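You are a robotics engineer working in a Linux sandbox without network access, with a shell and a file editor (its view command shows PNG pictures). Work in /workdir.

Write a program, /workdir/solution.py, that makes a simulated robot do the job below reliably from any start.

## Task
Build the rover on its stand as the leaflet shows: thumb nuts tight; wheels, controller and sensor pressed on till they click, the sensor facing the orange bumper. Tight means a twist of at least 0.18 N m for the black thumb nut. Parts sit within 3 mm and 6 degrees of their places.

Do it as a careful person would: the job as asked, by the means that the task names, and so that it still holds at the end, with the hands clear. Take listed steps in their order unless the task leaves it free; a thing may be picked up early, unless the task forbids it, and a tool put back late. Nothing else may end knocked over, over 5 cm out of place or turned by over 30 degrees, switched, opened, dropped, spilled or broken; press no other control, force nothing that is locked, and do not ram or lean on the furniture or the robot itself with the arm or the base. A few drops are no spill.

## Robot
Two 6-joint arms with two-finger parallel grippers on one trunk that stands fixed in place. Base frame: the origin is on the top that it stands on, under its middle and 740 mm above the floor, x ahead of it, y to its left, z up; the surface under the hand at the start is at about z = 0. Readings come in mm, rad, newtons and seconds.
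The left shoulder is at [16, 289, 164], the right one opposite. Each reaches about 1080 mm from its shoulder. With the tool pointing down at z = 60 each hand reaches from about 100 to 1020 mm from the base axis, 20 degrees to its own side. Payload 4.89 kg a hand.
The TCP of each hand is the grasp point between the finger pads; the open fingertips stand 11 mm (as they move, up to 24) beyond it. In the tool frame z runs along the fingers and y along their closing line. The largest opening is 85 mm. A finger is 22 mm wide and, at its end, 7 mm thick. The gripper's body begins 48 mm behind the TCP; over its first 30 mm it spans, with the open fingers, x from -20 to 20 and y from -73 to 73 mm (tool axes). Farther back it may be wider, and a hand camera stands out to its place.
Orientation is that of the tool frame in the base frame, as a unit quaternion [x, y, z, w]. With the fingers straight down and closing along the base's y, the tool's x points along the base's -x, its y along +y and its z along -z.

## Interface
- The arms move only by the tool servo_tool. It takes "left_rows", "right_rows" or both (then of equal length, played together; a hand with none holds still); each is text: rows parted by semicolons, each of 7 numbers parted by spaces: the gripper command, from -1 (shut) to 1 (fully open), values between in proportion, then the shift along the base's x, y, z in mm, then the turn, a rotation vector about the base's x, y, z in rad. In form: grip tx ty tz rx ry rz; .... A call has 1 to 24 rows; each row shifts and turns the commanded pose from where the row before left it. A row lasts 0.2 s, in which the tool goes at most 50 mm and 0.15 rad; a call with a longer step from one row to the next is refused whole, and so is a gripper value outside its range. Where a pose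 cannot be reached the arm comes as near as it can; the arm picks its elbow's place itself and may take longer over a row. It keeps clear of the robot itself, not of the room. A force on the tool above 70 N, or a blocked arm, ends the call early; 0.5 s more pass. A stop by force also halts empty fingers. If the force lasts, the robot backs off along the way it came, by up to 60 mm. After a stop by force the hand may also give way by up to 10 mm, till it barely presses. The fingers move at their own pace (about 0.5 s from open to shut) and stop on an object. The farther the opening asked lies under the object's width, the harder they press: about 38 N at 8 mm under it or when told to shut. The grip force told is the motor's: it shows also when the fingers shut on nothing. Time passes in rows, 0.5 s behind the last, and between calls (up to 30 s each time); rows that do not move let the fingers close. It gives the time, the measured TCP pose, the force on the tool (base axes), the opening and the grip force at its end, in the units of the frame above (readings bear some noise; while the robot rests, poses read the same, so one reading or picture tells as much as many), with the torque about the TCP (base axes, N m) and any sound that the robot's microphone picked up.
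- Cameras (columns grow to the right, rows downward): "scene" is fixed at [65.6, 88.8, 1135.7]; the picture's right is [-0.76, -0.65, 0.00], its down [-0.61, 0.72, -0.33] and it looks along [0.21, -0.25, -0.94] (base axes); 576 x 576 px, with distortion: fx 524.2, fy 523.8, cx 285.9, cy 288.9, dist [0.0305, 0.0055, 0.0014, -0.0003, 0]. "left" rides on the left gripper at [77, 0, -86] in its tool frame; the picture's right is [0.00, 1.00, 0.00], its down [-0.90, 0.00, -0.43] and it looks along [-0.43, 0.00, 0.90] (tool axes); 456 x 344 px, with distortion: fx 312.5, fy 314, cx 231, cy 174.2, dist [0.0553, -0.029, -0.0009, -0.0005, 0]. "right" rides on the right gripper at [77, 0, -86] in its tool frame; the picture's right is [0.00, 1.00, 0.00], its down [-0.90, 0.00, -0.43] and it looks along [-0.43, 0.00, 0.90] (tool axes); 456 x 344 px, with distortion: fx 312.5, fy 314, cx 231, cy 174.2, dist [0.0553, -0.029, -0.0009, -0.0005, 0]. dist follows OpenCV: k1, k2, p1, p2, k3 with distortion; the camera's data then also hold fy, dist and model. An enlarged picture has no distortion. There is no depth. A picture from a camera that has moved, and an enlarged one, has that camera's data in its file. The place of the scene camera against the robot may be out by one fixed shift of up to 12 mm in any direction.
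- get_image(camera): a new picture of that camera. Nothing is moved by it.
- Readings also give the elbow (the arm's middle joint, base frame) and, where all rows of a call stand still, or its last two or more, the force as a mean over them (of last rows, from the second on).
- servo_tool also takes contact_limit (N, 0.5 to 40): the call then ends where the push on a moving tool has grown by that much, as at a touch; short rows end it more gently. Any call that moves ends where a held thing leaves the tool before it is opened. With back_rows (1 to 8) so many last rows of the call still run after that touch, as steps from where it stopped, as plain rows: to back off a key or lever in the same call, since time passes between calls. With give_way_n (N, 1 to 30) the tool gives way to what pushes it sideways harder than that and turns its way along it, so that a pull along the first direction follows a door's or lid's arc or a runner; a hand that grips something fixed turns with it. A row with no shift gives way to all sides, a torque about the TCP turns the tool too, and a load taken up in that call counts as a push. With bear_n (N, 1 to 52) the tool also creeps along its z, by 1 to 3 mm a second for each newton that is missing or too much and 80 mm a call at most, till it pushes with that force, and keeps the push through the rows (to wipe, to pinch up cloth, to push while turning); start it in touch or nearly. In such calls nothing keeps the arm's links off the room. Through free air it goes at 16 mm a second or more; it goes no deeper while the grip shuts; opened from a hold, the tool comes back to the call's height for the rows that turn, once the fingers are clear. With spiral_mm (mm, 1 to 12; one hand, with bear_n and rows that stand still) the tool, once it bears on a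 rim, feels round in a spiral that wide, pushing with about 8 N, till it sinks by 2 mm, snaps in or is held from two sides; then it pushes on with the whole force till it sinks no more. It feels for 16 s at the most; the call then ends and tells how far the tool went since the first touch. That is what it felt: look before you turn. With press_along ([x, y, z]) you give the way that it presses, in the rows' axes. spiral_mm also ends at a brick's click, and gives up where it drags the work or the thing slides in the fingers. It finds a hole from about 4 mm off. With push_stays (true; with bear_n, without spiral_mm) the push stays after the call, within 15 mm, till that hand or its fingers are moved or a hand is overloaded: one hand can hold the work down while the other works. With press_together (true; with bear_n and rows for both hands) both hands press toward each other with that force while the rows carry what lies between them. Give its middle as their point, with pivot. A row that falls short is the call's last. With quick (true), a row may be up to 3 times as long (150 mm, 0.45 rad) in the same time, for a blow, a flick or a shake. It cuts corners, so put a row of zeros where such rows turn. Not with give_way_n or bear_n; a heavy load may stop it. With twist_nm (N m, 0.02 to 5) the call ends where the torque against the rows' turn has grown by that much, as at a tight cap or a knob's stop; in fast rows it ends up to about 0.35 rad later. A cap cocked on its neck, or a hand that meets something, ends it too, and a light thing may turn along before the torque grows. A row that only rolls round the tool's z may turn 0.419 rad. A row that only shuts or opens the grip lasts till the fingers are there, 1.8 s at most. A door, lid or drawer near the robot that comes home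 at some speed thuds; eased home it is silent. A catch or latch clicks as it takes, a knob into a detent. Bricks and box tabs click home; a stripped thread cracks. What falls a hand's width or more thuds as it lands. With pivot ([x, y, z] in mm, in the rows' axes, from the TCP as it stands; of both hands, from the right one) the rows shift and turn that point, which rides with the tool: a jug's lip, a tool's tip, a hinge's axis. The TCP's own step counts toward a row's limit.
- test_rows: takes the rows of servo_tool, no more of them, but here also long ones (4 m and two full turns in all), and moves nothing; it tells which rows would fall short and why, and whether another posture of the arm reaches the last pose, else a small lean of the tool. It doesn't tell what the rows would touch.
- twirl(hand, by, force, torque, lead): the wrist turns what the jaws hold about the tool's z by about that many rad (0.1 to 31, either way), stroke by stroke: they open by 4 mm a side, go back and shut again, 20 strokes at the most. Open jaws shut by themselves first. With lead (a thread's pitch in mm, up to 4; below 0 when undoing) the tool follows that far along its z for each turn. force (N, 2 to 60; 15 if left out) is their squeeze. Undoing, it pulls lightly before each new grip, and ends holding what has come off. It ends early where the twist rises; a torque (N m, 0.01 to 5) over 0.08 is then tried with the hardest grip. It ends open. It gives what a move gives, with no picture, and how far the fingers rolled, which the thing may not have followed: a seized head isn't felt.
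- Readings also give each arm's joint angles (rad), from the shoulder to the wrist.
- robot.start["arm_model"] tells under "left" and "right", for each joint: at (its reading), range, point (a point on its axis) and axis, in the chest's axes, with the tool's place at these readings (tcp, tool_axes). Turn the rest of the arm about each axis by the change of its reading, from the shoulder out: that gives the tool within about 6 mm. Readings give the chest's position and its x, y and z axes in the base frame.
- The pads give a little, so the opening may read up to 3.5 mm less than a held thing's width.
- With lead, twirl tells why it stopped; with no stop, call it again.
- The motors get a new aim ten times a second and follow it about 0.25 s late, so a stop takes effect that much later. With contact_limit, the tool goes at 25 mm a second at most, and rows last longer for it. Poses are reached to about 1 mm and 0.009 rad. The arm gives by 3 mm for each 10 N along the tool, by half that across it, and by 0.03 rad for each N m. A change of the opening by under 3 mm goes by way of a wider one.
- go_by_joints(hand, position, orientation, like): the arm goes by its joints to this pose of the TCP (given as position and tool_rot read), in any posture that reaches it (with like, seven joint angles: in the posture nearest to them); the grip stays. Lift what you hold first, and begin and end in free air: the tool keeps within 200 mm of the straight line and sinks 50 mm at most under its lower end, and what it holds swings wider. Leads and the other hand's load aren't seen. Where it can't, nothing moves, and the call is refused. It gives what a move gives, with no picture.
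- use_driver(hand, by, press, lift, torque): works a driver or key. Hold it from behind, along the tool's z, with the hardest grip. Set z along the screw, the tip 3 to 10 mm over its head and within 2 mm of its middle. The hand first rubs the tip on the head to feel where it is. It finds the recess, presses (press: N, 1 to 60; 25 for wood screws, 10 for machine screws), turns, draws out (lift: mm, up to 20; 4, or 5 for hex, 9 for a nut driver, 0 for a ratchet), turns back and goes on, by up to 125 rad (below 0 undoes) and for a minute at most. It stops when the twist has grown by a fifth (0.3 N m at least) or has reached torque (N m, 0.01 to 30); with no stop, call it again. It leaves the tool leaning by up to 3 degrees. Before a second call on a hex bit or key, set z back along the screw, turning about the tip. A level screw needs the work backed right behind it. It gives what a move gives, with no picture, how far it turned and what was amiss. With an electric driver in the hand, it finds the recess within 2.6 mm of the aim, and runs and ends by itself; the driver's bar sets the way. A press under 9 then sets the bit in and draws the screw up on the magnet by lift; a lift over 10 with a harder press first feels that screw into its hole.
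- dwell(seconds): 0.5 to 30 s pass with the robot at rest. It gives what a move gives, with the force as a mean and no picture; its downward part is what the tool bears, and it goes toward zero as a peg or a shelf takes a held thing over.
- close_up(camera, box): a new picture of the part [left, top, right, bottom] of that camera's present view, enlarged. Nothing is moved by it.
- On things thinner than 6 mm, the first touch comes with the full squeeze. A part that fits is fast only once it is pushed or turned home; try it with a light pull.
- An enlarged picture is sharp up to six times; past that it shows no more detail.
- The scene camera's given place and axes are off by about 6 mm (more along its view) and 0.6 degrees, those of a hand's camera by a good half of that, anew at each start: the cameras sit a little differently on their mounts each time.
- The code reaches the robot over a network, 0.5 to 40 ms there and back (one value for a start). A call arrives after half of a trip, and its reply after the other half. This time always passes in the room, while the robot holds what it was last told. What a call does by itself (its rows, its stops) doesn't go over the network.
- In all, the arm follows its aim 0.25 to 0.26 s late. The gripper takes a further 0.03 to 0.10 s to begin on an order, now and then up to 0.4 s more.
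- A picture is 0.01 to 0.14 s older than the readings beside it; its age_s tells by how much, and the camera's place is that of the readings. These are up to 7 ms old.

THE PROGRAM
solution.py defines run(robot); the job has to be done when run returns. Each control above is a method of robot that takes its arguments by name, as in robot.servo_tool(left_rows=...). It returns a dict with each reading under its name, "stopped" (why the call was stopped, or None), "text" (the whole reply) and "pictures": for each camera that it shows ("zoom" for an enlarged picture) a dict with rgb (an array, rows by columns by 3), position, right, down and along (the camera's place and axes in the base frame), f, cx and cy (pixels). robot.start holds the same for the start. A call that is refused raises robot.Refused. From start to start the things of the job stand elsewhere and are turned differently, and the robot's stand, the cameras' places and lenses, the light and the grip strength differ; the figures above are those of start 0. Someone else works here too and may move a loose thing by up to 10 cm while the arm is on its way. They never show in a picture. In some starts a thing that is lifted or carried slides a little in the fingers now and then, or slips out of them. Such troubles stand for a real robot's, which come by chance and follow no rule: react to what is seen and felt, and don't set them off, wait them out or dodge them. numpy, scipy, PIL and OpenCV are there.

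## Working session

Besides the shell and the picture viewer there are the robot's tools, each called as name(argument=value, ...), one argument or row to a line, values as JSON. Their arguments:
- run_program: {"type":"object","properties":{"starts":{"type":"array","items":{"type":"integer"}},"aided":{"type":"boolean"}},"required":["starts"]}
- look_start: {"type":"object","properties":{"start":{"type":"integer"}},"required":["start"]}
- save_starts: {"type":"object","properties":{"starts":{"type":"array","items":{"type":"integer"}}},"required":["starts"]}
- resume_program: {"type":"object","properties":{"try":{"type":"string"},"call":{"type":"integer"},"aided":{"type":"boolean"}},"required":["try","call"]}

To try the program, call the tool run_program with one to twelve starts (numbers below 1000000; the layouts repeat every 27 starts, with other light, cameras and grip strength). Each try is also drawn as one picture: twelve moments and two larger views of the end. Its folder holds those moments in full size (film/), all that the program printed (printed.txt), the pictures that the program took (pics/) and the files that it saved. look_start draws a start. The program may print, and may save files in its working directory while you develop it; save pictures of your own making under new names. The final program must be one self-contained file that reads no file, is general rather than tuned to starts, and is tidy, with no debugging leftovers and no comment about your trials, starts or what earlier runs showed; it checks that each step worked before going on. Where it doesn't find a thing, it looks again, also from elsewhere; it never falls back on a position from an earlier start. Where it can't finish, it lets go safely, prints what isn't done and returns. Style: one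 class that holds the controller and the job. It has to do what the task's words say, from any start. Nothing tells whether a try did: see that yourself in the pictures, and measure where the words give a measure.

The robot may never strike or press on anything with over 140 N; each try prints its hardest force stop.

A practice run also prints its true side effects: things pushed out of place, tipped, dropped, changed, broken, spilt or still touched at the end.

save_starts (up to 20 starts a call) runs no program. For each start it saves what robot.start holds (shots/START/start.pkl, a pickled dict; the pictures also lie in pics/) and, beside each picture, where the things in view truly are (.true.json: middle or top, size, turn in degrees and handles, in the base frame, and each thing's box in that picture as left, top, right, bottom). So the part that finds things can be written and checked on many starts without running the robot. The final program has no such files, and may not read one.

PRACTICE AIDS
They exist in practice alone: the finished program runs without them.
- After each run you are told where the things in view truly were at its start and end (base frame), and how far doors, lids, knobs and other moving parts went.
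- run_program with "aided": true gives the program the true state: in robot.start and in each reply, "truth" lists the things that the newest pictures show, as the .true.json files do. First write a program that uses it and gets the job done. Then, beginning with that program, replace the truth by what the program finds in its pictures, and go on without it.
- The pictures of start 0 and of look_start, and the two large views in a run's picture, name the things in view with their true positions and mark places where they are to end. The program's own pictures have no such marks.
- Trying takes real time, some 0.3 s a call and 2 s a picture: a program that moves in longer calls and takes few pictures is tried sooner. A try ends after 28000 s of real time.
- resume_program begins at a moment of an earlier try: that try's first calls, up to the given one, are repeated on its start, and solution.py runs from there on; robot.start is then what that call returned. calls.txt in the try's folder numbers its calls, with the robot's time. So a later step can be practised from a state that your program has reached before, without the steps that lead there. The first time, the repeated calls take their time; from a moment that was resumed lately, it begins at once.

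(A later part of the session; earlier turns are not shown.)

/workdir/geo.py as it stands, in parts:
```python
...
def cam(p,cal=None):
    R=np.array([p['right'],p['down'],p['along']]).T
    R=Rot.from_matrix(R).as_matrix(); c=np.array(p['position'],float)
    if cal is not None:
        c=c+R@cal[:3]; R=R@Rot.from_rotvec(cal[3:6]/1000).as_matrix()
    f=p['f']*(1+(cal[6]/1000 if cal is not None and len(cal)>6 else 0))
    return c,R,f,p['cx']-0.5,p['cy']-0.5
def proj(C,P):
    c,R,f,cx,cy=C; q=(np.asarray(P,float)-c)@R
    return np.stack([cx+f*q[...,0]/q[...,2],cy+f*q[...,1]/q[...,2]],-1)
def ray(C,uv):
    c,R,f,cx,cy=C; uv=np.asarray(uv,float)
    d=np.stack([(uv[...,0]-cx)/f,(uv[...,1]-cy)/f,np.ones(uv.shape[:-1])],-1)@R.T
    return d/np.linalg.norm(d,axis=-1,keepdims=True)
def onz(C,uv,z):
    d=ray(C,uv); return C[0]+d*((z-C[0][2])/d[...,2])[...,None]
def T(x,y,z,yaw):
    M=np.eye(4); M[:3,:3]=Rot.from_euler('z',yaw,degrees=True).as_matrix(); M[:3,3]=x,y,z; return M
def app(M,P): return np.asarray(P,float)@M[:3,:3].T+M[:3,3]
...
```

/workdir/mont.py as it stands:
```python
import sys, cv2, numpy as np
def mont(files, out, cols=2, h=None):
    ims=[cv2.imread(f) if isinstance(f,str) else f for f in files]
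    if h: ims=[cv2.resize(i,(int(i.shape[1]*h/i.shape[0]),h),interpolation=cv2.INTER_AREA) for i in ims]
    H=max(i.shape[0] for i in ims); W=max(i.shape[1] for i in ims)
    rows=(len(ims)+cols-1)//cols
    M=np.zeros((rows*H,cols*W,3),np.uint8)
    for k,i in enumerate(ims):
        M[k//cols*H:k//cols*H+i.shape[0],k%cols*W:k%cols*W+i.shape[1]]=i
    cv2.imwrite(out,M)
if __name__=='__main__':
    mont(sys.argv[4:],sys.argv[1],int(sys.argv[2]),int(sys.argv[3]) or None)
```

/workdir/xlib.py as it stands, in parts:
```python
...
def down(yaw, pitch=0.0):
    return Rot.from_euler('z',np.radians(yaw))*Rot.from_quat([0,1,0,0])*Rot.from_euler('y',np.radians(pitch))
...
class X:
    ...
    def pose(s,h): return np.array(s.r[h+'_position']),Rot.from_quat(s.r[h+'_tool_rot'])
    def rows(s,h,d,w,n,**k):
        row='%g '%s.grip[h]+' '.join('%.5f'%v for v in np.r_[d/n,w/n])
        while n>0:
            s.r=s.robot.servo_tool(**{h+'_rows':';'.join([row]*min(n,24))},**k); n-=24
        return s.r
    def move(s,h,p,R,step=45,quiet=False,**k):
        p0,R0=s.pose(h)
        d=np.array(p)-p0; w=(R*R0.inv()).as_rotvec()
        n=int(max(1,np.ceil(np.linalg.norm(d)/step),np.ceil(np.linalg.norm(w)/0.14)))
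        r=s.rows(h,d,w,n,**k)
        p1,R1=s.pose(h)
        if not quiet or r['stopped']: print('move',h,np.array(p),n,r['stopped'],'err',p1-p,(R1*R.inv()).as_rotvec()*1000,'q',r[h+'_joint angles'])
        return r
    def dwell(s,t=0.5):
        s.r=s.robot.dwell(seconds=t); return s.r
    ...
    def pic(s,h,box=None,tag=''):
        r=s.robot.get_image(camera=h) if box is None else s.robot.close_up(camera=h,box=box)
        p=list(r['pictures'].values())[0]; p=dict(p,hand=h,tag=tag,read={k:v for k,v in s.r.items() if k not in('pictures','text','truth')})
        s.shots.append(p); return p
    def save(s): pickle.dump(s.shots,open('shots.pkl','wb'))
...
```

```bash
cd /workdir && python3 - <<'E'
from geo import *
S=pickle.load(open('runs/007_start1/shots.pkl','rb'))
g0=S[0]['rgb'].astype(np.float32).mean(2)
for p in S:
    g=p['rgb'].astype(np.float32).mean(2)
    W=np.eye(2,3,dtype=np.float32)
    s,_=cv2.phaseCorrelate(g0,g,cv2.createHanningWindow(g.shape[::-1],cv2.CV_32F)); W[:,2]=s
    cv2.findTransformECC(g0,g,W,cv2.MOTION_TRANSLATION)
    C0=cam(S[0]); C=cam(p); P=onz(C0,(228,173),44); 
    pred=proj(C,P)-(228,173); k=np.linalg.norm(P-C0[0])/C0[2]
    print(p['read']['left_position'],p['position'],np.round(p['along']*1000,1),'img',W[:,2]*k,'pred',pred*k,p['read']['left_joint angles'])
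E
```

```text
[305.4, -8.5, 195.0] [227.8  -8.7 280.6] [ 429.    -0.2 -903.4] img [-0. -0.] pred [-0.  0.] [0.777, 0.031, 0.0, 1.937, 1.969, 1.571, 0.777]
[306.1, -8.4, 194.8] [228.8  -8.8 280.7] [ 429.1   -0.1 -903.3] img [ 0.16 -1.01] pred [ 0.07 -1.04] [0.775, 0.033, 0.0, 1.936, 1.969, 1.571, 0.775]
[306.1, -8.4, 194.8] [228.8  -8.8 280.7] [ 429.2   -0.1 -903.2] img [ 0.14 -0.99] pred [ 0.07 -1.08] [0.775, 0.033, 0.0, 1.936, 1.969, 1.571, 0.775]
[306.1, -8.4, 194.8] [228.8  -8.8 280.7] [ 429.2   -0.1 -903.2] img [ 0.14 -0.99] pred [ 0.07 -1.08] [0.775, 0.033, 0.0, 1.936, 1.969, 1.571, 0.775]
[306.1, -8.4, 194.8] [228.8  -8.8 280.7] [ 429.2   -0.1 -903.2] img [ 0.15 -0.99] pred [ 0.07 -1.08] [0.775, 0.033, 0.0, 1.936, 1.969, 1.571, 0.775]
[306.1, -8.4, 194.8] [228.8  -8.8 280.7] [ 429.2   -0.1 -903.2] img [ 0.14 -1.  ] pred [ 0.07 -1.08] [0.775, 0.033, 0.0, 1.936, 1.969, 1.571, 0.775]
[307.5, -8.4, 194.8] [229.9  -9.  280.8] [ 428.9   -0.2 -903.4] img [ 0.3  -2.03] pred [ 0.31 -2.09] [0.773, 0.035, 0.0, 1.934, 1.969, 1.571, 0.773]
[307.5, -8.4, 194.8] [229.9  -9.  280.8] [ 429.    -0.2 -903.3] img [ 0.27 -1.96] pred [ 0.31 -2.13] [0.773, 0.035, 0.0, 1.934, 1.969, 1.571, 0.773]
[307.5, -8.4, 194.8] [229.9  -9.  280.8] [ 429.    -0.2 -903.3] img [ 0.28 -1.99] pred [ 0.31 -2.13] [0.773, 0.035, 0.0, 1.934, 1.969, 1.571, 0.773]
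[307.5, -8.4, 194.8] [229.9  -9.  280.8] [ 429.    -0.2 -903.3] img [ 0.27 -1.96] pred [ 0.31 -2.13] [0.773, 0.035, 0.0, 1.934, 1.969, 1.571, 0.773]
[307.5, -8.4, 194.8] [229.9  -9.  280.8] [ 429.    -0.2 -903.3] img [ 0.27 -1.97] pred [ 0.31 -2.13] [0.773, 0.035, 0.0, 1.934, 1.969, 1.571, 0.773]
[307.5, -8.4, 194.8] [229.9  -9.  280.8] [ 429.    -0.2 -903.3] img [ 0.27 -1.97] pred [ 0.31 -2.13] [0.773, 0.035, 0.0, 1.934, 1.969, 1.571, 0.773]
[308.4, -7.6, 194.7] [230.9  -8.2 280.6] [ 429.    -0.3 -903.3] img [-0.58 -3.04] pred [-0.46 -3.05] [0.77, 0.035, 0.0, 1.934, 1.969, 1.571, 0.77]
[308.4, -7.6, 194.8] [230.9  -8.2 280.6] [ 429.2   -0.2 -903.2] img [-0.57 -3.1 ] pred [-0.48 -3.11] [0.77, 0.035, 0.0, 1.934, 1.969, 1.571, 0.77]
[308.4, -7.6, 194.8] [230.9  -8.2 280.6] [ 429.2   -0.2 -903.2] img [-0.58 -3.11] pred [-0.48 -3.11] [0.77, 0.035, 0.0, 1.934, 1.969, 1.571, 0.77]
[308.3, -6.5, 195.8] [231.1  -6.9 281.6] [ 429.2   -0.4 -903.2] img [-1.61 -3.45] pred [-1.76 -3.6 ] [0.768, 0.031, 0.0, 1.936, 1.967, 1.571, 0.768]
[308.4, -6.5, 195.7] [231.2  -6.9 281.5] [ 429.2   -0.2 -903.2] img [-1.62 -3.47] pred [-1.81 -3.66] [0.768, 0.031, 0.0, 1.936, 1.967, 1.571, 0.768]
[308.4, -6.5, 195.7] [231.2  -6.9 281.5] [ 429.2   -0.2 -903.2] img [-1.62 -3.48] pred [-1.81 -3.66] [0.768, 0.031, 0.0, 1.936, 1.967, 1.571, 0.768]
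[307.5, -6.3, 195.9] [229.9  -7.  281.7] [ 429.    -0.5 -903.3] img [-1.75 -2.46] pred [-1.65 -2.39] [0.77, 0.03, 0.0, 1.937, 1.967, 1.571, 0.77]
[307.5, -6.3, 195.9] [230.   -7.  281.7] [ 428.9   -0.4 -903.3] img [-1.75 -2.46] pred [-1.68 -2.47] [0.77, 0.03, 0.0, 1.936, 1.967, 1.571, 0.77]
[307.6, -6.5, 194.5] [230.1  -6.9 280.4] [ 429.1    0.1 -903.3] img [-1.7  -2.06] pred [-1.88 -2.23] [0.77, 0.031, 0.0, 1.939, 1.969, 1.571, 0.77]
[307.6, -6.5, 194.6] [230.1  -6.9 280.4] [ 429.2   -0.  -903.2] img [-1.68 -2.13] pred [-1.86 -2.26] [0.77, 0.031, 0.0, 1.939, 1.969, 1.571, 0.77]
[307.6, -6.5, 194.6] [230.1  -6.9 280.4] [ 429.2   -0.  -903.2] img [-1.69 -2.1 ] pred [-1.86 -2.26] [0.77, 0.031, 0.0, 1.939, 1.969, 1.571, 0.77]
[307.6, -6.5, 194.6] [230.1  -6.9 280.4] [ 429.2   -0.  -903.2] img [-1.68 -2.1 ] pred [-1.86 -2.26] [0.77, 0.031, 0.0, 1.939, 1.969, 1.571, 0.77]
```

```bash
cd /workdir && cat > eng.py <<'E'
from geo import *
from collections import namedtuple
Solid=namedtuple('Solid','round frame half bevel paint')
AX={'z':np.eye(3),'x':np.array([[0,0,1],[1,0,0],[0,1,0.]]),'y':np.array([[0,1,0],[0,0,1],[1,0,0.]])}
def frame(p=(0,0,0),R=np.eye(3)):
    M=np.eye(4); M[:3,:3]=R; M[:3,3]=p; return M
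def box(c,size,paint,bevel=0.): return Solid(False,frame(c),np.array(size,float)/2,bevel,paint)
def rod(c,axis,d,l,paint,bevel=0.): return Solid(True,frame(c,AX[axis]),np.array([d,d,l],float)/2,bevel,paint)
def inv(M): return frame(-M[:3,:3].T@M[:3,3],M[:3,:3].T)
def unit(v): return v/np.maximum(np.linalg.norm(v,axis=-1,keepdims=True),1e-12)
def outline(s,eye,gap):
    e=app(inv(s.frame),eye); h=np.maximum(s.half-s.bevel,0); P=[];D=[];O=[]
    if s.round:
        a=np.linspace(0,2*np.pi,max(16,int(6.3*h[0]/gap)),endpoint=False); c=np.c_[np.cos(a),np.sin(a),0*a]
        for z in(-1,1):
            k=c[(c@e>h[0])!=(z*e[2]>h[2])]
            P.append(k*h+(0,0,z*h[2]));D.append(np.cross((0,0,1),k));O.append(k+(0,0,z))
        rho=np.hypot(*e[:2]); n=int(2*h[2]/gap)
        if rho>h[0] and n:
            for z in(-1,1):
                b=np.arctan2(e[1],e[0])+z*np.arccos(h[0]/rho); k=np.array([np.cos(b),np.sin(b),0])
                P.append((k+np.outer((np.arange(n)*2+1)/n-1,(0,0,1)))*h);D.append(np.tile((0,0,1.),(n,1)));O.append(np.tile(k,(n,1)))
    else:
        for k in range(3):
            i,j=(k+1)%3,(k+2)%3; n=int(2*h[k]/gap)
            for a in(-1,1):
                for b in(-1,1):
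                    if n and (a*e[i]>h[i])!=(b*e[j]>h[j]):
                        o=np.zeros(3);o[i]=a;o[j]=b; d=np.eye(3)[k]
                        P.append((o+np.outer((np.arange(n)*2+1)/n-1,d))*h);D.append(np.tile(d,(n,1)));O.append(np.tile(o,(n,1)))
    if not P: return np.zeros((0,3)),np.zeros((0,3))
    P,D,O=map(np.concatenate,(P,D,O)); N=unit(np.cross(D,P-e)); N*=np.where((N*O).sum(1)<0,-1,1)[:,None]
    return P,N
def hit(s,eye,dirs):
    Mi=inv(s.frame); e=app(Mi,eye); d=dirs@Mi[:3,:3].T; h=s.half-0.3*s.bevel
    d=np.where(abs(d)<1e-9,1e-9,d); a=(-h-e)/d; b=(h-e)/d; near=np.minimum(a,b); far=np.maximum(a,b)
    if s.round:
        A=d[:,0]**2+d[:,1]**2; B=d[:,:2]@e[:2]; disc=B*B-A*(e[:2]@e[:2]-h[0]**2); r=np.sqrt(np.maximum(disc,0))
        n=np.maximum((-B-r)/A,near[:,2]); f=np.where(disc>0,np.minimum((-B+r)/A,far[:,2]),-1)
    else: n=near.max(1); f=far.min(1)
    return np.where((n<=f)&(n>0),n,np.inf)
def samples(model,eye,gap):
    out=[]
    for i,s in enumerate(model):
        P,N=outline(s,eye,gap)
        out.append((np.full(len(P),i),P/np.maximum(s.half-s.bevel,1e-6),N,app(s.frame,P+s.bevel*N),N@s.frame[:3,:3].T))
    I,U,Nl,P,N=map(np.concatenate,zip(*out))
    v=P+0.15*N-eye; dist=np.linalg.norm(v,axis=1)
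    H=np.array([hit(s,eye,v/dist[:,None]) for s in model]); H[I,np.arange(len(I))]=np.inf
    ok=H.min(0)>dist-0.3; back=np.where(np.isfinite(H.min(0)),H.argmin(0),-1)
    ok&=np.array([model[i].paint is not None and (b<0 or model[b].paint!=model[i].paint) for i,b in zip(I,back)],bool)
    return I[ok],U[ok],Nl[ok],P[ok],N[ok]
def search(img,C,P,N,rng):
    uv=proj(C,P); n=proj(C,P+N)-uv; sc=np.linalg.norm(n,axis=1); n/=sc[:,None]
    R=max(2,rng*np.median(sc)); ts=np.arange(-R-3,R+3.01,0.5)
    g=(uv[:,None]+ts[None,:,None]*n[:,None]).astype(np.float32)
    pr=cv2.remap(img,g[...,0],g[...,1],cv2.INTER_LINEAR,borderMode=cv2.BORDER_CONSTANT,borderValue=(np.nan,)*3)
    ok=np.isfinite(pr).all((1,2)); pr=np.nan_to_num(pr)
    G=np.linalg.norm(ndi.gaussian_filter1d(pr,1.6,axis=1,order=1),axis=2)
    S=G/(ndi.gaussian_filter1d(pr.mean(2),4,axis=1)+20)*np.exp(-0.5*(ts/R)**2)
    peak=(G>=np.roll(G,1,1))&(G>=np.roll(G,-1,1))&(abs(ts)<R)
    i=np.clip((S*peak).argmax(1),1,len(ts)-2); r=np.arange(len(i)); a,b,c=G[r,i-1],G[r,i],G[r,i+1]
    t=ts[i]+0.25*(a-c)/np.minimum(a-2*b+c,-1e-9); ok&=(S*peak)[r,i]>0.02
    q=uv+np.nan_to_num(np.clip(t,-R,R))[:,None]*n
    Nm=unit(np.cross(ray(C,q+np.c_[-n[:,1],n[:,0]]),ray(C,q))); Nm*=np.sign((Nm*N).sum(1))[:,None]
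    return ok,Nm,q
def draw(p,C,model,M,scale=2,rng=None):
    im=cv2.resize(p['rgb'][:,:,::-1],None,fx=scale,fy=scale,interpolation=cv2.INTER_CUBIC)
    im=(255*(im/255.)**0.7).astype(np.uint8)
    I,U,Nl,P,N=samples(model,app(inv(M),C[0]),np.linalg.norm(C[0]-M[:3,3])/C[2]*4)
    for u in proj(C,app(M,P)): cv2.circle(im,tuple(np.round(((u+.5)*scale-.5)*8).astype(int).tolist()),6,(255,0,255),-1,cv2.LINE_AA,3)
    return im
def fitdims(views,make,par,pose,fixed=(),rngs=(4,3,2,1.2,0.8,0.6),posefn=None):
    """views: (picture, camera); pose: x y z yaw"""
    posefn=posefn or (lambda v:T(*v))
    keys=[k for k in par if k not in fixed]; pose=np.array(pose,float); pf=[i for i in range(len(pose)) if i not in fixed]
    x0=np.r_[pose[pf],[par[k] for k in keys]]; x=x0.copy()
    def un(x):
        q=pose.copy(); q[pf]=x[:len(pf)]; return q,dict(par,**dict(zip(keys,x[len(pf):])))
    for rng in rngs:
        q,pp=un(x); M=posefn(q); model=make(**pp); obs=[]
        for p,C in views:
            I,U,Nl,P,N=samples(model,app(inv(M),C[0]),max(1,np.linalg.norm(C[0]-M[:3,3])/C[2]*5))
            if not len(I): continue
            ok,Nm,_=search(p['rgb'].astype(np.float32),C,app(M,P),N@M[:3,:3].T,rng)
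            obs.append((I[ok],U[ok],Nl[ok],Nm[ok],Nm[ok]@C[0]))
        I,U,Nl,Nm,d=map(np.concatenate,zip(*obs))
        def res(x):
            q,pp=un(x); M=posefn(q); P=np.zeros_like(U)
            for i,s in enumerate(make(**pp)):
                k=I==i; P[k]=app(M@s.frame,U[k]*np.maximum(s.half-s.bevel,0)+s.bevel*Nl[k])
            return np.r_[(P*Nm).sum(1)-d,(x-x0)*0.03]
        r=least_squares(res,x,loss='cauchy',f_scale=rng/4,diff_step=None); x=r.x
    q,pp=un(x); print('pose',q,{k:round(float(v),2) for k,v in pp.items()},len(d),np.median(abs(r.fun)).round(3))
    return posefn(q),make(**pp)
E
cat > dims1.py <<'E'
from eng import *
S=pickle.load(open('runs/006_start1/shots.pkl','rb')); cal=np.load('tmp/cal1.npy')[:7]
V=lambda *t:[(p,cam(p,cal)) for p in S if p['tag'] in t]
out=[]
def show(v,M,m,idx): out.extend(draw(*v[i],m,M,1) for i in idx)
v=V('batt'); M,m=fitdims(v,lambda L,W,H,b,l,w:[box((0,0,H/2),(L,W,H),'blue',b),box((0,0,H),(l,w,0.02),'white')],dict(L=68,W=37,H=19,b=3,l=52,w=30),(330,139,0,-1),fixed=(2,)); show(v,M,m,(0,1))
v=V('ctrl'); M,m=fitdims(v,lambda L,W,H,b,c,cx,cy:[box((0,0,H/2),(L,W,H),'g',b),box((cx,cy,H),(c,c,0.02),'black')],dict(L=52,W=40,H=18,b=1.5,c=14,cx=0,cy=2),(449,53,0,18),fixed=(2,)); show(v,M,m,(1,3))
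v=V('sensor'); M,m=fitdims(v,lambda L,W,H,b,d,l,ey,ez:[box((0,0,H/2),(W,L,H),'t',b)]+[rod((W/2+l/2,s*ey,ez),'x',d,l,'m',0.8) for s in(-1,1)],dict(L=46,W=20,H=24,b=1.5,d=16,l=8,ey=12.5,ez=13),(330,72,0,155),fixed=(2,)); show(v,M,m,(0,1,2,5))
v=V('spacer'); M,m=fitdims(v,lambda D,H,d:[rod((0,0,H/2),'z',D,H,'w'),rod((0,0,H),'z',D,0.02,'w2'),rod((0,0,H+.02),'z',d,0.02,'w3')],dict(D=15,H=23,d=7),(394,168,0,0),fixed=(2,3),rngs=(2,1,.6,.5)); show(v,M,m,(0,1))
v=V('nut'); M,m=fitdims(v,lambda D,H,d,e:[rod((0,0,H/2),'z',D,H,'w'),rod((0,0,H),'z',e,0.02,'w2'),rod((0,0,H+.02),'z',d,0.02,'w3')],dict(D=26,H=18,e=9,d=6),(324,-213,0,0),fixed=(2,3),rngs=(2,1,.6,.5)); show(v,M,m,(0,1))
def motor(L,W,H,b,cd,cl,kl,kd,sx,sd,sl,cy): return [box((0,0,H/2),(L,W,H),'y',b),rod((-L/2-cl/2,cy,H/2),'x',cd,cl,'m'),rod((-L/2-cl-kl/2,cy,H/2),'x',kd,kl,'k',0.8),rod((sx,W/2+sl/2,H/2),'y',sd,sl,'w',0.5)]
v=V('motor'); M,m=fitdims(v,motor,dict(L=37,W=19,H=22,b=2,cd=19,cl=21,kl=5,kd=19,sx=8,sd=5.4,sl=10,cy=0),(222,132,0,-16),fixed=(2,)); show(v,M,m,(0,1,3,4))
def wheel(D,W,b,hd,hl,rd): return [rod((0,0,0),'y',D,W,'k',b),rod((0,-W/2-hl/2,0),'y',hd,hl,'r2'),rod((0,-W/2,0),'y',rd,.02,'r'),rod((0,W/2,0),'y',rd,.02,'r')]
v=V('wheel','rack'); M,m=fitdims(v,wheel,dict(D=56,W=18,b=3,hd=10,hl=5,rd=42),(210,229,34,8)); show(v,M,m,(0,2,6,8))
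mont(out,'tmp/a.png',4)
E
python3 dims1.py
```

```text
pose [329.12 138.92   0.    -0.29] {'L': 67.91, 'W': 36.58, 'H': 18.66, 'b': 3.98, 'l': 50.11, 'w': 28.08} 1812 0.083
pose [448.36  52.96   0.    18.4 ] {'L': 55.57, 'W': 39.44, 'H': 16.05, 'b': 0.35, 'c': 15.4, 'cx': 0.46, 'cy': 2.51} 1523 0.107
pose [334.95  73.96   0.   155.79] {'L': 45.6, 'W': 21.64, 'H': 26.86, 'b': -0.12, 'd': 15.88, 'l': 8.46, 'ey': 12.51, 'ez': 16.51} 1645 0.131
pose [393.32 168.12   0.     0.  ] {'D': 14.95, 'H': 21.93, 'd': 6.66} 1082 0.105
pose [ 323.02 -214.36    0.      0.  ] {'D': 25.61, 'H': 17.2, 'e': 6.68, 'd': 6.68} 281 0.134
pose [221.74 130.59   0.   -15.8 ] {'L': 36.74, 'W': 18.78, 'H': 21.22, 'b': 1.56, 'cd': 18.68, 'cl': 20.21, 'kl': 5.82, 'kd': 18.21, 'sx': 7.49, 'sd': 5.15, 'sl': 10.7, 'cy': 0.02} 1111 0.125
pose [209.21 228.26  33.19   8.09] {'D': 55.96, 'W': 18.17, 'b': 3.0, 'hd': 10.86, 'hl': 3.98, 'rd': 43.92} 2404 0.115
```

View /workdir/tmp/a.png

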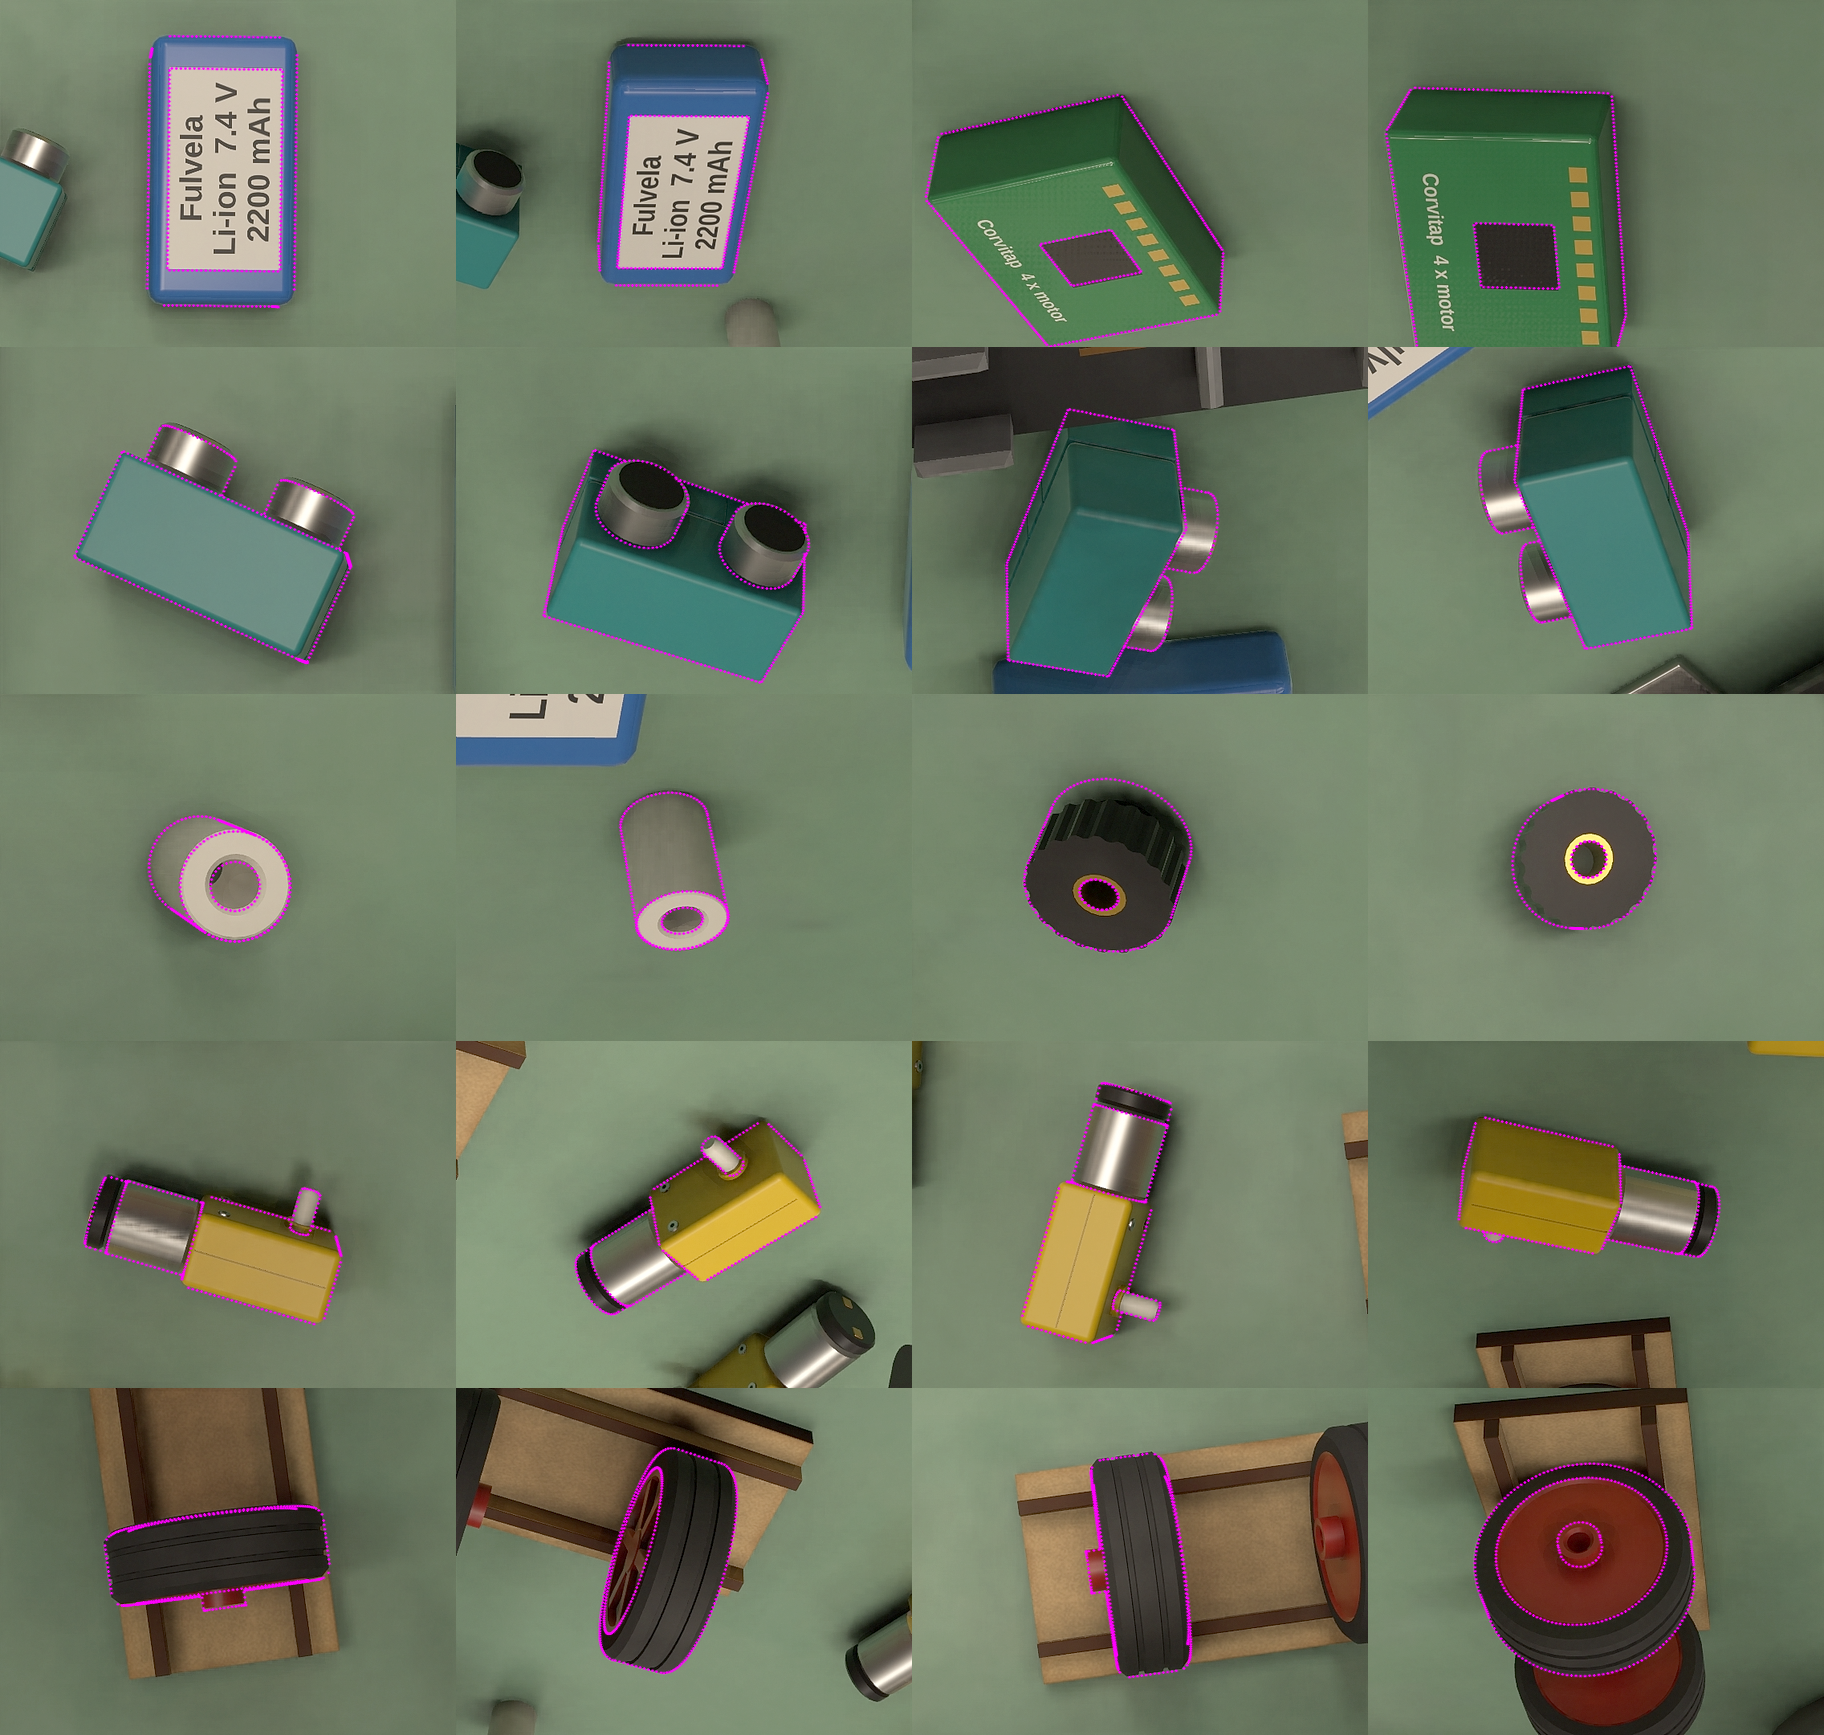

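```bash
cd /workdir && cat > dims2.py <<'E'
from eng import *
S=pickle.load(open('runs/006_start1/shots.pkl','rb')); x=np.load('tmp/cal1.npy'); cal=x[:7]
S5=pickle.load(open('runs/005_start1/shots.pkl','rb'))
V=lambda *t:[(p,cam(p,cal)) for p in S if p['tag'] in t]
out=[]
def show(v,M,m,idx,sc=1): out.extend(draw(*v[i],m,M,sc) for i in idx)
v=V('batt'); M,m=fitdims(v,lambda L,W,H,b,l,w:[box((0,0,H/2),(L,W,H),'blue',b),box((0,0,H),(l,w,0.02),'white')],dict(L=68,W=37,H=19,b=3,l=50,w=28),(329,139,0,-1),fixed=('b',),rngs=(1.5,1,.6,.5))
v=V('ctrl'); M,m=fitdims(v,lambda L,W,H,b,c,cx,cy:[box((0,0,H/2),(L,W,H),'g',b),box((cx,cy,H),(c,c,0.02),'black')],dict(L=56,W=40,H=17,b=1.,c=15,cx=0,cy=2.5),(448.4,53,-.5,18),fixed=('b',),rngs=(1.5,1,.6,.5))
v=V('sensor'); M,m=fitdims(v,lambda L,W,H,b,d,l,ey,ez:[box((0,0,H/2),(W,L,H),'t',b)]+[rod((W/2+l/2,s*ey,ez),'x',d,l,'m',0.8) for s in(-1,1)],dict(L=46,W=22,H=28,b=1,d=16,l=8,ey=12.5,ez=17),(335,74,-.5,155.8),fixed=('b',),rngs=(1.5,1,.6,.5))
v=V('spacer'); M,m=fitdims(v,lambda D,H,d:[rod((0,0,H/2),'z',D,H,'w'),rod((0,0,H),'z',D,0.02,'w2'),rod((0,0,H+.02),'z',d,0.02,'w3')],dict(D=15,H=23,d=7),(393.3,168,-1,0),fixed=(3,),rngs=(1,.6,.5))
def chassis(sx,sy,sh,sd,bx,by,bh,bt,bl,ex,eh,iy,ih,oy,oh,kx,kh,t,px,ph,pd,ux,uh,uw,ul,uz,pt):
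    m=[box((0,0,-pt/2),(200,130,pt),'plate'),box((ux,0,uz),(uw,ul,uh),'orange',2.5)]
    for a in(-1,1):
        m+=[box((a*(bx+t/2),0,bh/2),(t,2*by+2*t,bh),'wall'),rod((a*px,0,ph/2),'z',pd,ph,'steel',.7)]
        for b in(-1,1):
            m+=[rod((a*sx,b*sy,sh/2),'z',sd,sh,'steel',.7),box((a*(bx-bl/2),b*(by+t/2),bh/2),(bl,t,bh),'wall'),
                box((a*(ex+t/2),b*51,eh/2),(t,26,eh),'wall'),box((a*61,b*(iy-t/2),ih/2),(36,t,ih),'wall'),box((a*50.5,b*(oy+t/2),oh/2),(15,t,oh),'wall'),box((a*(kx-t/2),b*50.6,kh/2),(t,15,kh),'wall')]
    return m
v=[(p,cam(p,cal)) for p in S5 if not p['tag']]
M,m=fitdims(v,chassis,dict(sx=89,sy=34,sh=35,sd=6,bx=35,by=19.3,bh=9,bt=2.5,bl=12,ex=77.5,eh=14,iy=40.5,ih=14,oy=61,oh=9,kx=13,kh=9,t=2.5,px=62,ph=5,pd=7,ux=-105,uh=14,uw=10,ul=110,uz=3,pt=4),x[7:11],fixed=(0,1,2,3),rngs=(3,2,1.5,1,.6,.5))
show(v,M,m,(5,7,8,52,53,54,57,58))
def deck(t,hx,hy,hd,mx,mw,ml,mh,pw,pl,ph,cx,iw,il,ch,ct):
    m=[box((0,0,t/2),(200,130,t),'edge'),box((0,0,t),(200,130,0.02),'wood'),box((mx,0,t+mh/2),(ml,mw,mh),'k',1.5),box((mx,0,t+mh+ph/2),(pl,pw,ph),'grey',.5)]
    m+=[rod((a*hx,b*hy,t+0.02),'z',hd,0.02,'hole') for a in(-1,1) for b in(-1,1)]
    for b in(-1,1):
        m+=[box((cx,b*(iw+ct/2),t+ch/2),(2*il+2*ct,ct,ch),'k')]+[box((cx+a*(il+ct/2),b*(iw-4.5),t+ch/2),(ct,9,ch),'k') for a in(-1,1)]
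    return m
v=V('deck'); M,m=fitdims(v,deck,dict(t=4,hx=89,hy=34,hd=8,mx=-15,mw=22,ml=22,mh=40,pw=11,pl=11,ph=8,cx=38,iw=29,il=21,ch=6,ct=3),(507.5,-318.5,-.7,-33),fixed=(2,),rngs=(5,4,3,2,1.5,1))
show(v,M,m,(0,1))
def rack(L,W,t,ry,rw,rh): return [box((0,0,t/2),(W,L,t),'edge'),box((0,0,t),(W,L,.02),'wood')]+[box((a*ry,0,t+rh/2),(rw,L,rh),'rail') for a in(-1,1)]
v=V('rack'); M,m=fitdims(v,rack,dict(L=120,W=58,t=5,ry=18,rw=4,rh=7),(206,256,-.7,8),fixed=(2,),rngs=(4,3,2,1.5,1))
show(v,M,m,(0,1))
mont(out,'tmp/a.png',4)
E
python3 dims2.py
```

```text
pose [329.14 138.92  -0.46  -0.29] {'L': 67.48, 'W': 36.05, 'H': 19.12, 'b': 3.0, 'l': 50.11, 'w': 28.08} 1813 0.086
pose [448.42  52.93  -0.53  18.43] {'L': 55.76, 'W': 39.53, 'H': 16.85, 'b': 1.0, 'c': 15.4, 'cx': 0.24, 'cy': 2.72} 1490 0.087
pose [334.98  73.95  -0.75 155.83] {'L': 45.85, 'W': 21.8, 'H': 28.14, 'b': 1.0, 'd': 15.92, 'l': 8.38, 'ey': 12.52, 'ez': 17.27} 1623 0.105
pose [393.33 168.11  -0.75   0.  ] {'D': 14.92, 'H': 22.68, 'd': 6.67} 1089 0.101
pose [299.17 -50.45  43.63   0.19] {'sx': 89.14, 'sy': 34.06, 'sh': 32.0, 'sd': 5.9, 'bx': 34.6, 'by': 19.1, 'bh': 7.15, 'bt': 2.5, 'bl': 12.55, 'ex': 77.56, 'eh': 9.27, 'iy': 40.55, 'ih': 13.06, 'oy': 60.56, 'oh': 2.92, 'kx': 13.14, 'kh': 7.16, 't': 3.04, 'px': 62.1, 'ph': 5.37, 'pd': 5.59, 'ux': -104.56, 'uh': 13.55, 'uw': 8.57, 'ul': 109.86, 'uz': 3.0, 'pt': 0.5} 19363 0.109
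pose [ 507.49 -317.91   -0.7   -32.41] {'t': 3.95, 'hx': 89.08, 'hy': 34.06, 'hd': 7.43, 'mx': -11.37, 'mw': 21.72, 'ml': 27.67, 'mh': 40.98, 'pw': 12.45, 'pl': 11.17, 'ph': 4.57, 'cx': 35.9, 'iw': 28.66, 'il': 20.68, 'ch': 5.64, 'ct': 2.62} 971 0.09
pose [204.77 257.9   -0.7    8.16] {'L': 119.7, 'W': 59.65, 't': 6.35, 'ry': 20.04, 'rw': 3.92, 'rh': 6.02} 2195 0.178
```

View /workdir/tmp/a.png

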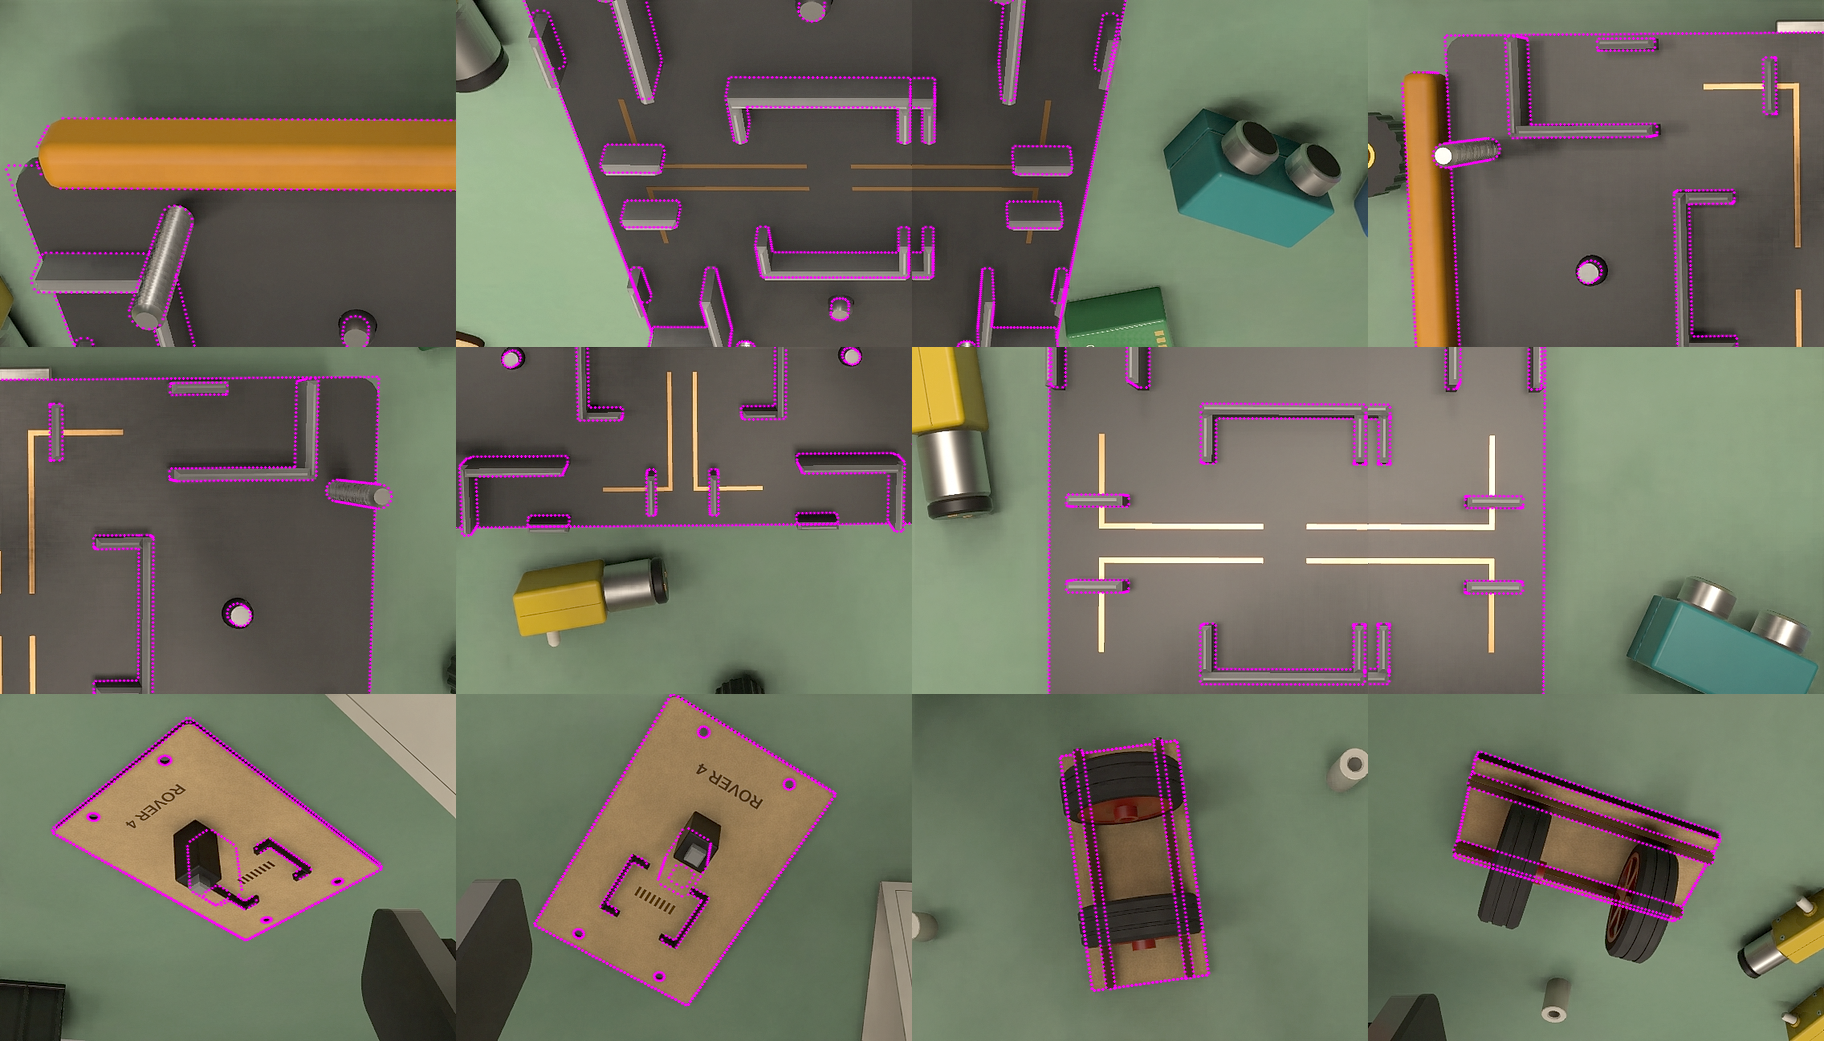

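```bash
cd /workdir && cat > dims3.py <<'E'
from eng import *
S=pickle.load(open('runs/006_start1/shots.pkl','rb')); x=np.load('tmp/cal1.npy'); cal=x[:7]
S5=pickle.load(open('runs/005_start1/shots.pkl','rb'))
V=lambda *t:[(p,cam(p,cal)) for p in S if p['tag'] in t]
out=[]
def show(v,M,m,idx,sc=1): out.extend(draw(*v[i],m,M,sc) for i in idx)
def deck(t,hx,hy,hd,mx,mw,ml,mh,pw,pl,ph,cx,iw,il,ch,ct):
    m=[box((0,0,t/2),(200,130,t),'edge'),box((0,0,t),(200,130,0.02),'wood'),box((mx,0,t+mh/2),(ml,mw,mh),'k',1.5),box((mx,0,t+mh+ph/2),(pl,pw,ph),'grey',.5)]
    m+=[rod((a*hx,b*hy,t+0.02),'z',hd,0.02,'hole') for a in(-1,1) for b in(-1,1)]
    for b in(-1,1):
        m+=[box((cx,b*(iw+ct/2),t+ch/2),(2*il+2*ct,ct,ch),'k')]+[box((cx+a*(il+ct/2),b*(iw-4.5),t+ch/2),(ct,9,ch),'k') for a in(-1,1)]
    return m
v=V('deck'); M,m=fitdims(v,deck,dict(t=4,hx=89,hy=34,hd=7.5,mx=-22,mw=21,ml=21,mh=40,pw=11,pl=11,ph=8,cx=36,iw=28.6,il=20.6,ch=6,ct=3),(507.5,-318,-.7,-32.4),fixed=(2,'t'),rngs=(3,3,2,1.5,1))
show(v,M,m,(0,1),2)
v=V('nut')+[(p,cam(p,cal)) for p in S5 if p['tag']]
M,m=fitdims(v,lambda D,H,h,d,e:[rod((0,0,H-h/2),'z',D,h,'w'),rod((0,0,H),'z',e,0.02,'w2'),rod((0,0,H+.02),'z',d,0.02,'w3')],dict(D=25.6,H=18,h=12,e=8.8,d=6.4),(323,-214.3,-.7,0),fixed=(2,3),rngs=(1,1,.6,.5)); show(v,M,m,(0,1),2)
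mont(out,'tmp/a.png',2)
E
python3 dims3.py
cat > xcal.py <<'E'
from xlib import *
from eng import *
def precise(x,h,cal=None):
    p=x.pic(h,[190,145,266,203]); x.shots.pop()
    c,R,*_=cam(p); Rt=R@np.array([[0,-0.9029,-0.4299],[1,0,0],[0,-0.4299,0.9029]]).T
    Rt=Rot.from_matrix(Rt); return c-Rt.apply([77,0,-86]),Rt
def fine(x,h,p,R,n=3):
    x.move(h,p,R,quiet=True); x.dwell()
    for i in range(n):
        q,Q=precise(x,h); e=np.array(p)-q; w=(R*Q.inv()).as_rotvec()
        if np.linalg.norm(e[:2])<0.45 and abs(e[2])<0.8: break
        x.rows(h,e*0.8,w,1)
    print('  fine err',-e,w*1000,i)
def say(x,h,tag):
    r=x.r; extra=[l for l in r['text'].split('\n') if not l.startswith(('time_s','left_','right_','chest'))]
    print(tag,r['time_s'],r['stopped'],np.array(r[h+'_position']),'F',r[h+'_force'],r[h+'_torque'],'open',r[h+'_opening'],r[h+'_gripper_force'],extra)
def grip(x,h,mm):
    x.grip[h]=float(np.clip(mm/42.5-1,-1,1)); x.rows(h,np.zeros(3),np.zeros(3),1)
E
cat > solution.py <<'E'
import sys,os
sys.path.insert(0,'/workdir')
from xcal import *
def run(robot):
    x=X(robot)
    x.move('right',[330,-560,330],down(-50),quiet=True)
    h='left'; CH=T(299.2,-50.45,43.7,0.2)
    x.move(h,[330,200,150],down(0),quiet=True)
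    for mm in (85,70,56,45,37,30,22,15,8,0):
        grip(x,h,mm); say(x,h,'g%d'%mm); x.pic(h,[0,0,456,344],'f%d'%mm)
    grip(x,h,0)
    x.move(h,[400,260,50],down(0),quiet=True)
    x.rows(h,np.array([0,0,-40.]),np.zeros(3),20,contact_limit=3); say(x,h,'touch closed')
    x.rows(h,np.array([0,0,20.]),np.zeros(3),1); grip(x,h,40)
    x.rows(h,np.array([0,0,-40.]),np.zeros(3),20,contact_limit=3); say(x,h,'touch 40')
    x.rows(h,np.array([0,0,20.]),np.zeros(3),1); grip(x,h,62)
    x.rows(h,np.array([0,0,-40.]),np.zeros(3),20,contact_limit=3); say(x,h,'touch 62')
    x.move(h,[400,260,120],down(0),quiet=True)
    def pick(p,yaw,opening,shut=0):
        grip(x,h,opening); x.move(h,[p[0],p[1],130],down(yaw),quiet=True); fine(x,h,[p[0],p[1],p[2]+35],down(yaw))
        x.rows(h,np.array([0,0,-35.]),np.zeros(3),8,contact_limit=5); say(x,h,'down'); x.pic(h,[0,0,456,344],'pre')
        grip(x,h,shut); say(x,h,'shut'); x.rows(h,np.array([0,0,110.]),np.zeros(3),4); x.dwell(); say(x,h,'up'); x.pic(h,[0,0,456,344],'held');x.pic(h,[130,190,330,344],'held')
    def place(p,yaw,opening):
        x.move(h,[p[0],p[1],140],down(yaw),quiet=True); fine(x,h,[p[0],p[1],p[2]+14],down(yaw)); x.pic(h,[0,0,456,344],'over')
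        x.rows(h,np.array([0,0,-18.]),np.zeros(3),12,contact_limit=5); say(x,h,'place, want %.1f'%p[2])
        grip(x,h,opening); say(x,h,'open'); x.rows(h,np.array([0,0,80.]),np.zeros(3),3); x.dwell(); x.pic(h,[0,0,456,344],'after')
    pick([329.14,138.92,27],-0.29,50); place(app(CH,(0,0,27.6)),0.2,48)
    # motor: gearbox centre (221.74,130.59), yaw -15.8, shaft +y
    M=T(221.74,130.59,0,-15.8); pick(app(M,(-6,0,30)),-15.8,34); place(app(CH,(52.5,50.55,30.6)),0.2,30)
    pick([393.3,168.1,30],0,30); 
    p=app(CH,(89,34,30.6)); x.move(h,[p[0],p[1],150],down(0),quiet=True); x.move(h,[p[0],p[1],150],down(90),quiet=True);fine(x,h,p+(0,0,36),down(90)); x.pic(h,[0,0,456,344],'over')
    x.rows(h,np.array([0,0,-14.]),np.zeros(3),12,contact_limit=4); say(x,h,'spacer'); x.pic(h,[0,0,456,344],'over')
    grip(x,h,25); say(x,h,'open'); x.rows(h,np.array([0,0,60.]),np.zeros(3),3); x.dwell(); x.pic(h,[0,0,456,344],'after')
    x.save()
E
```

```text
pose [ 507.47 -317.89   -0.7   -32.41] {'t': 4.0, 'hx': 89.08, 'hy': 34.06, 'hd': 7.43, 'mx': -25.89, 'mw': 21.87, 'ml': 17.58, 'mh': 39.81, 'pw': 9.48, 'pl': 9.83, 'ph': 7.48, 'cx': 35.89, 'iw': 28.69, 'il': 20.7, 'ch': 5.69, 'ct': 2.6} 1012 0.09
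pose [ 323.11 -214.33   -0.7     0.  ] {'D': 25.86, 'H': 18.04, 'h': 10.47, 'e': 8.98, 'd': 6.59} 603 0.24
```

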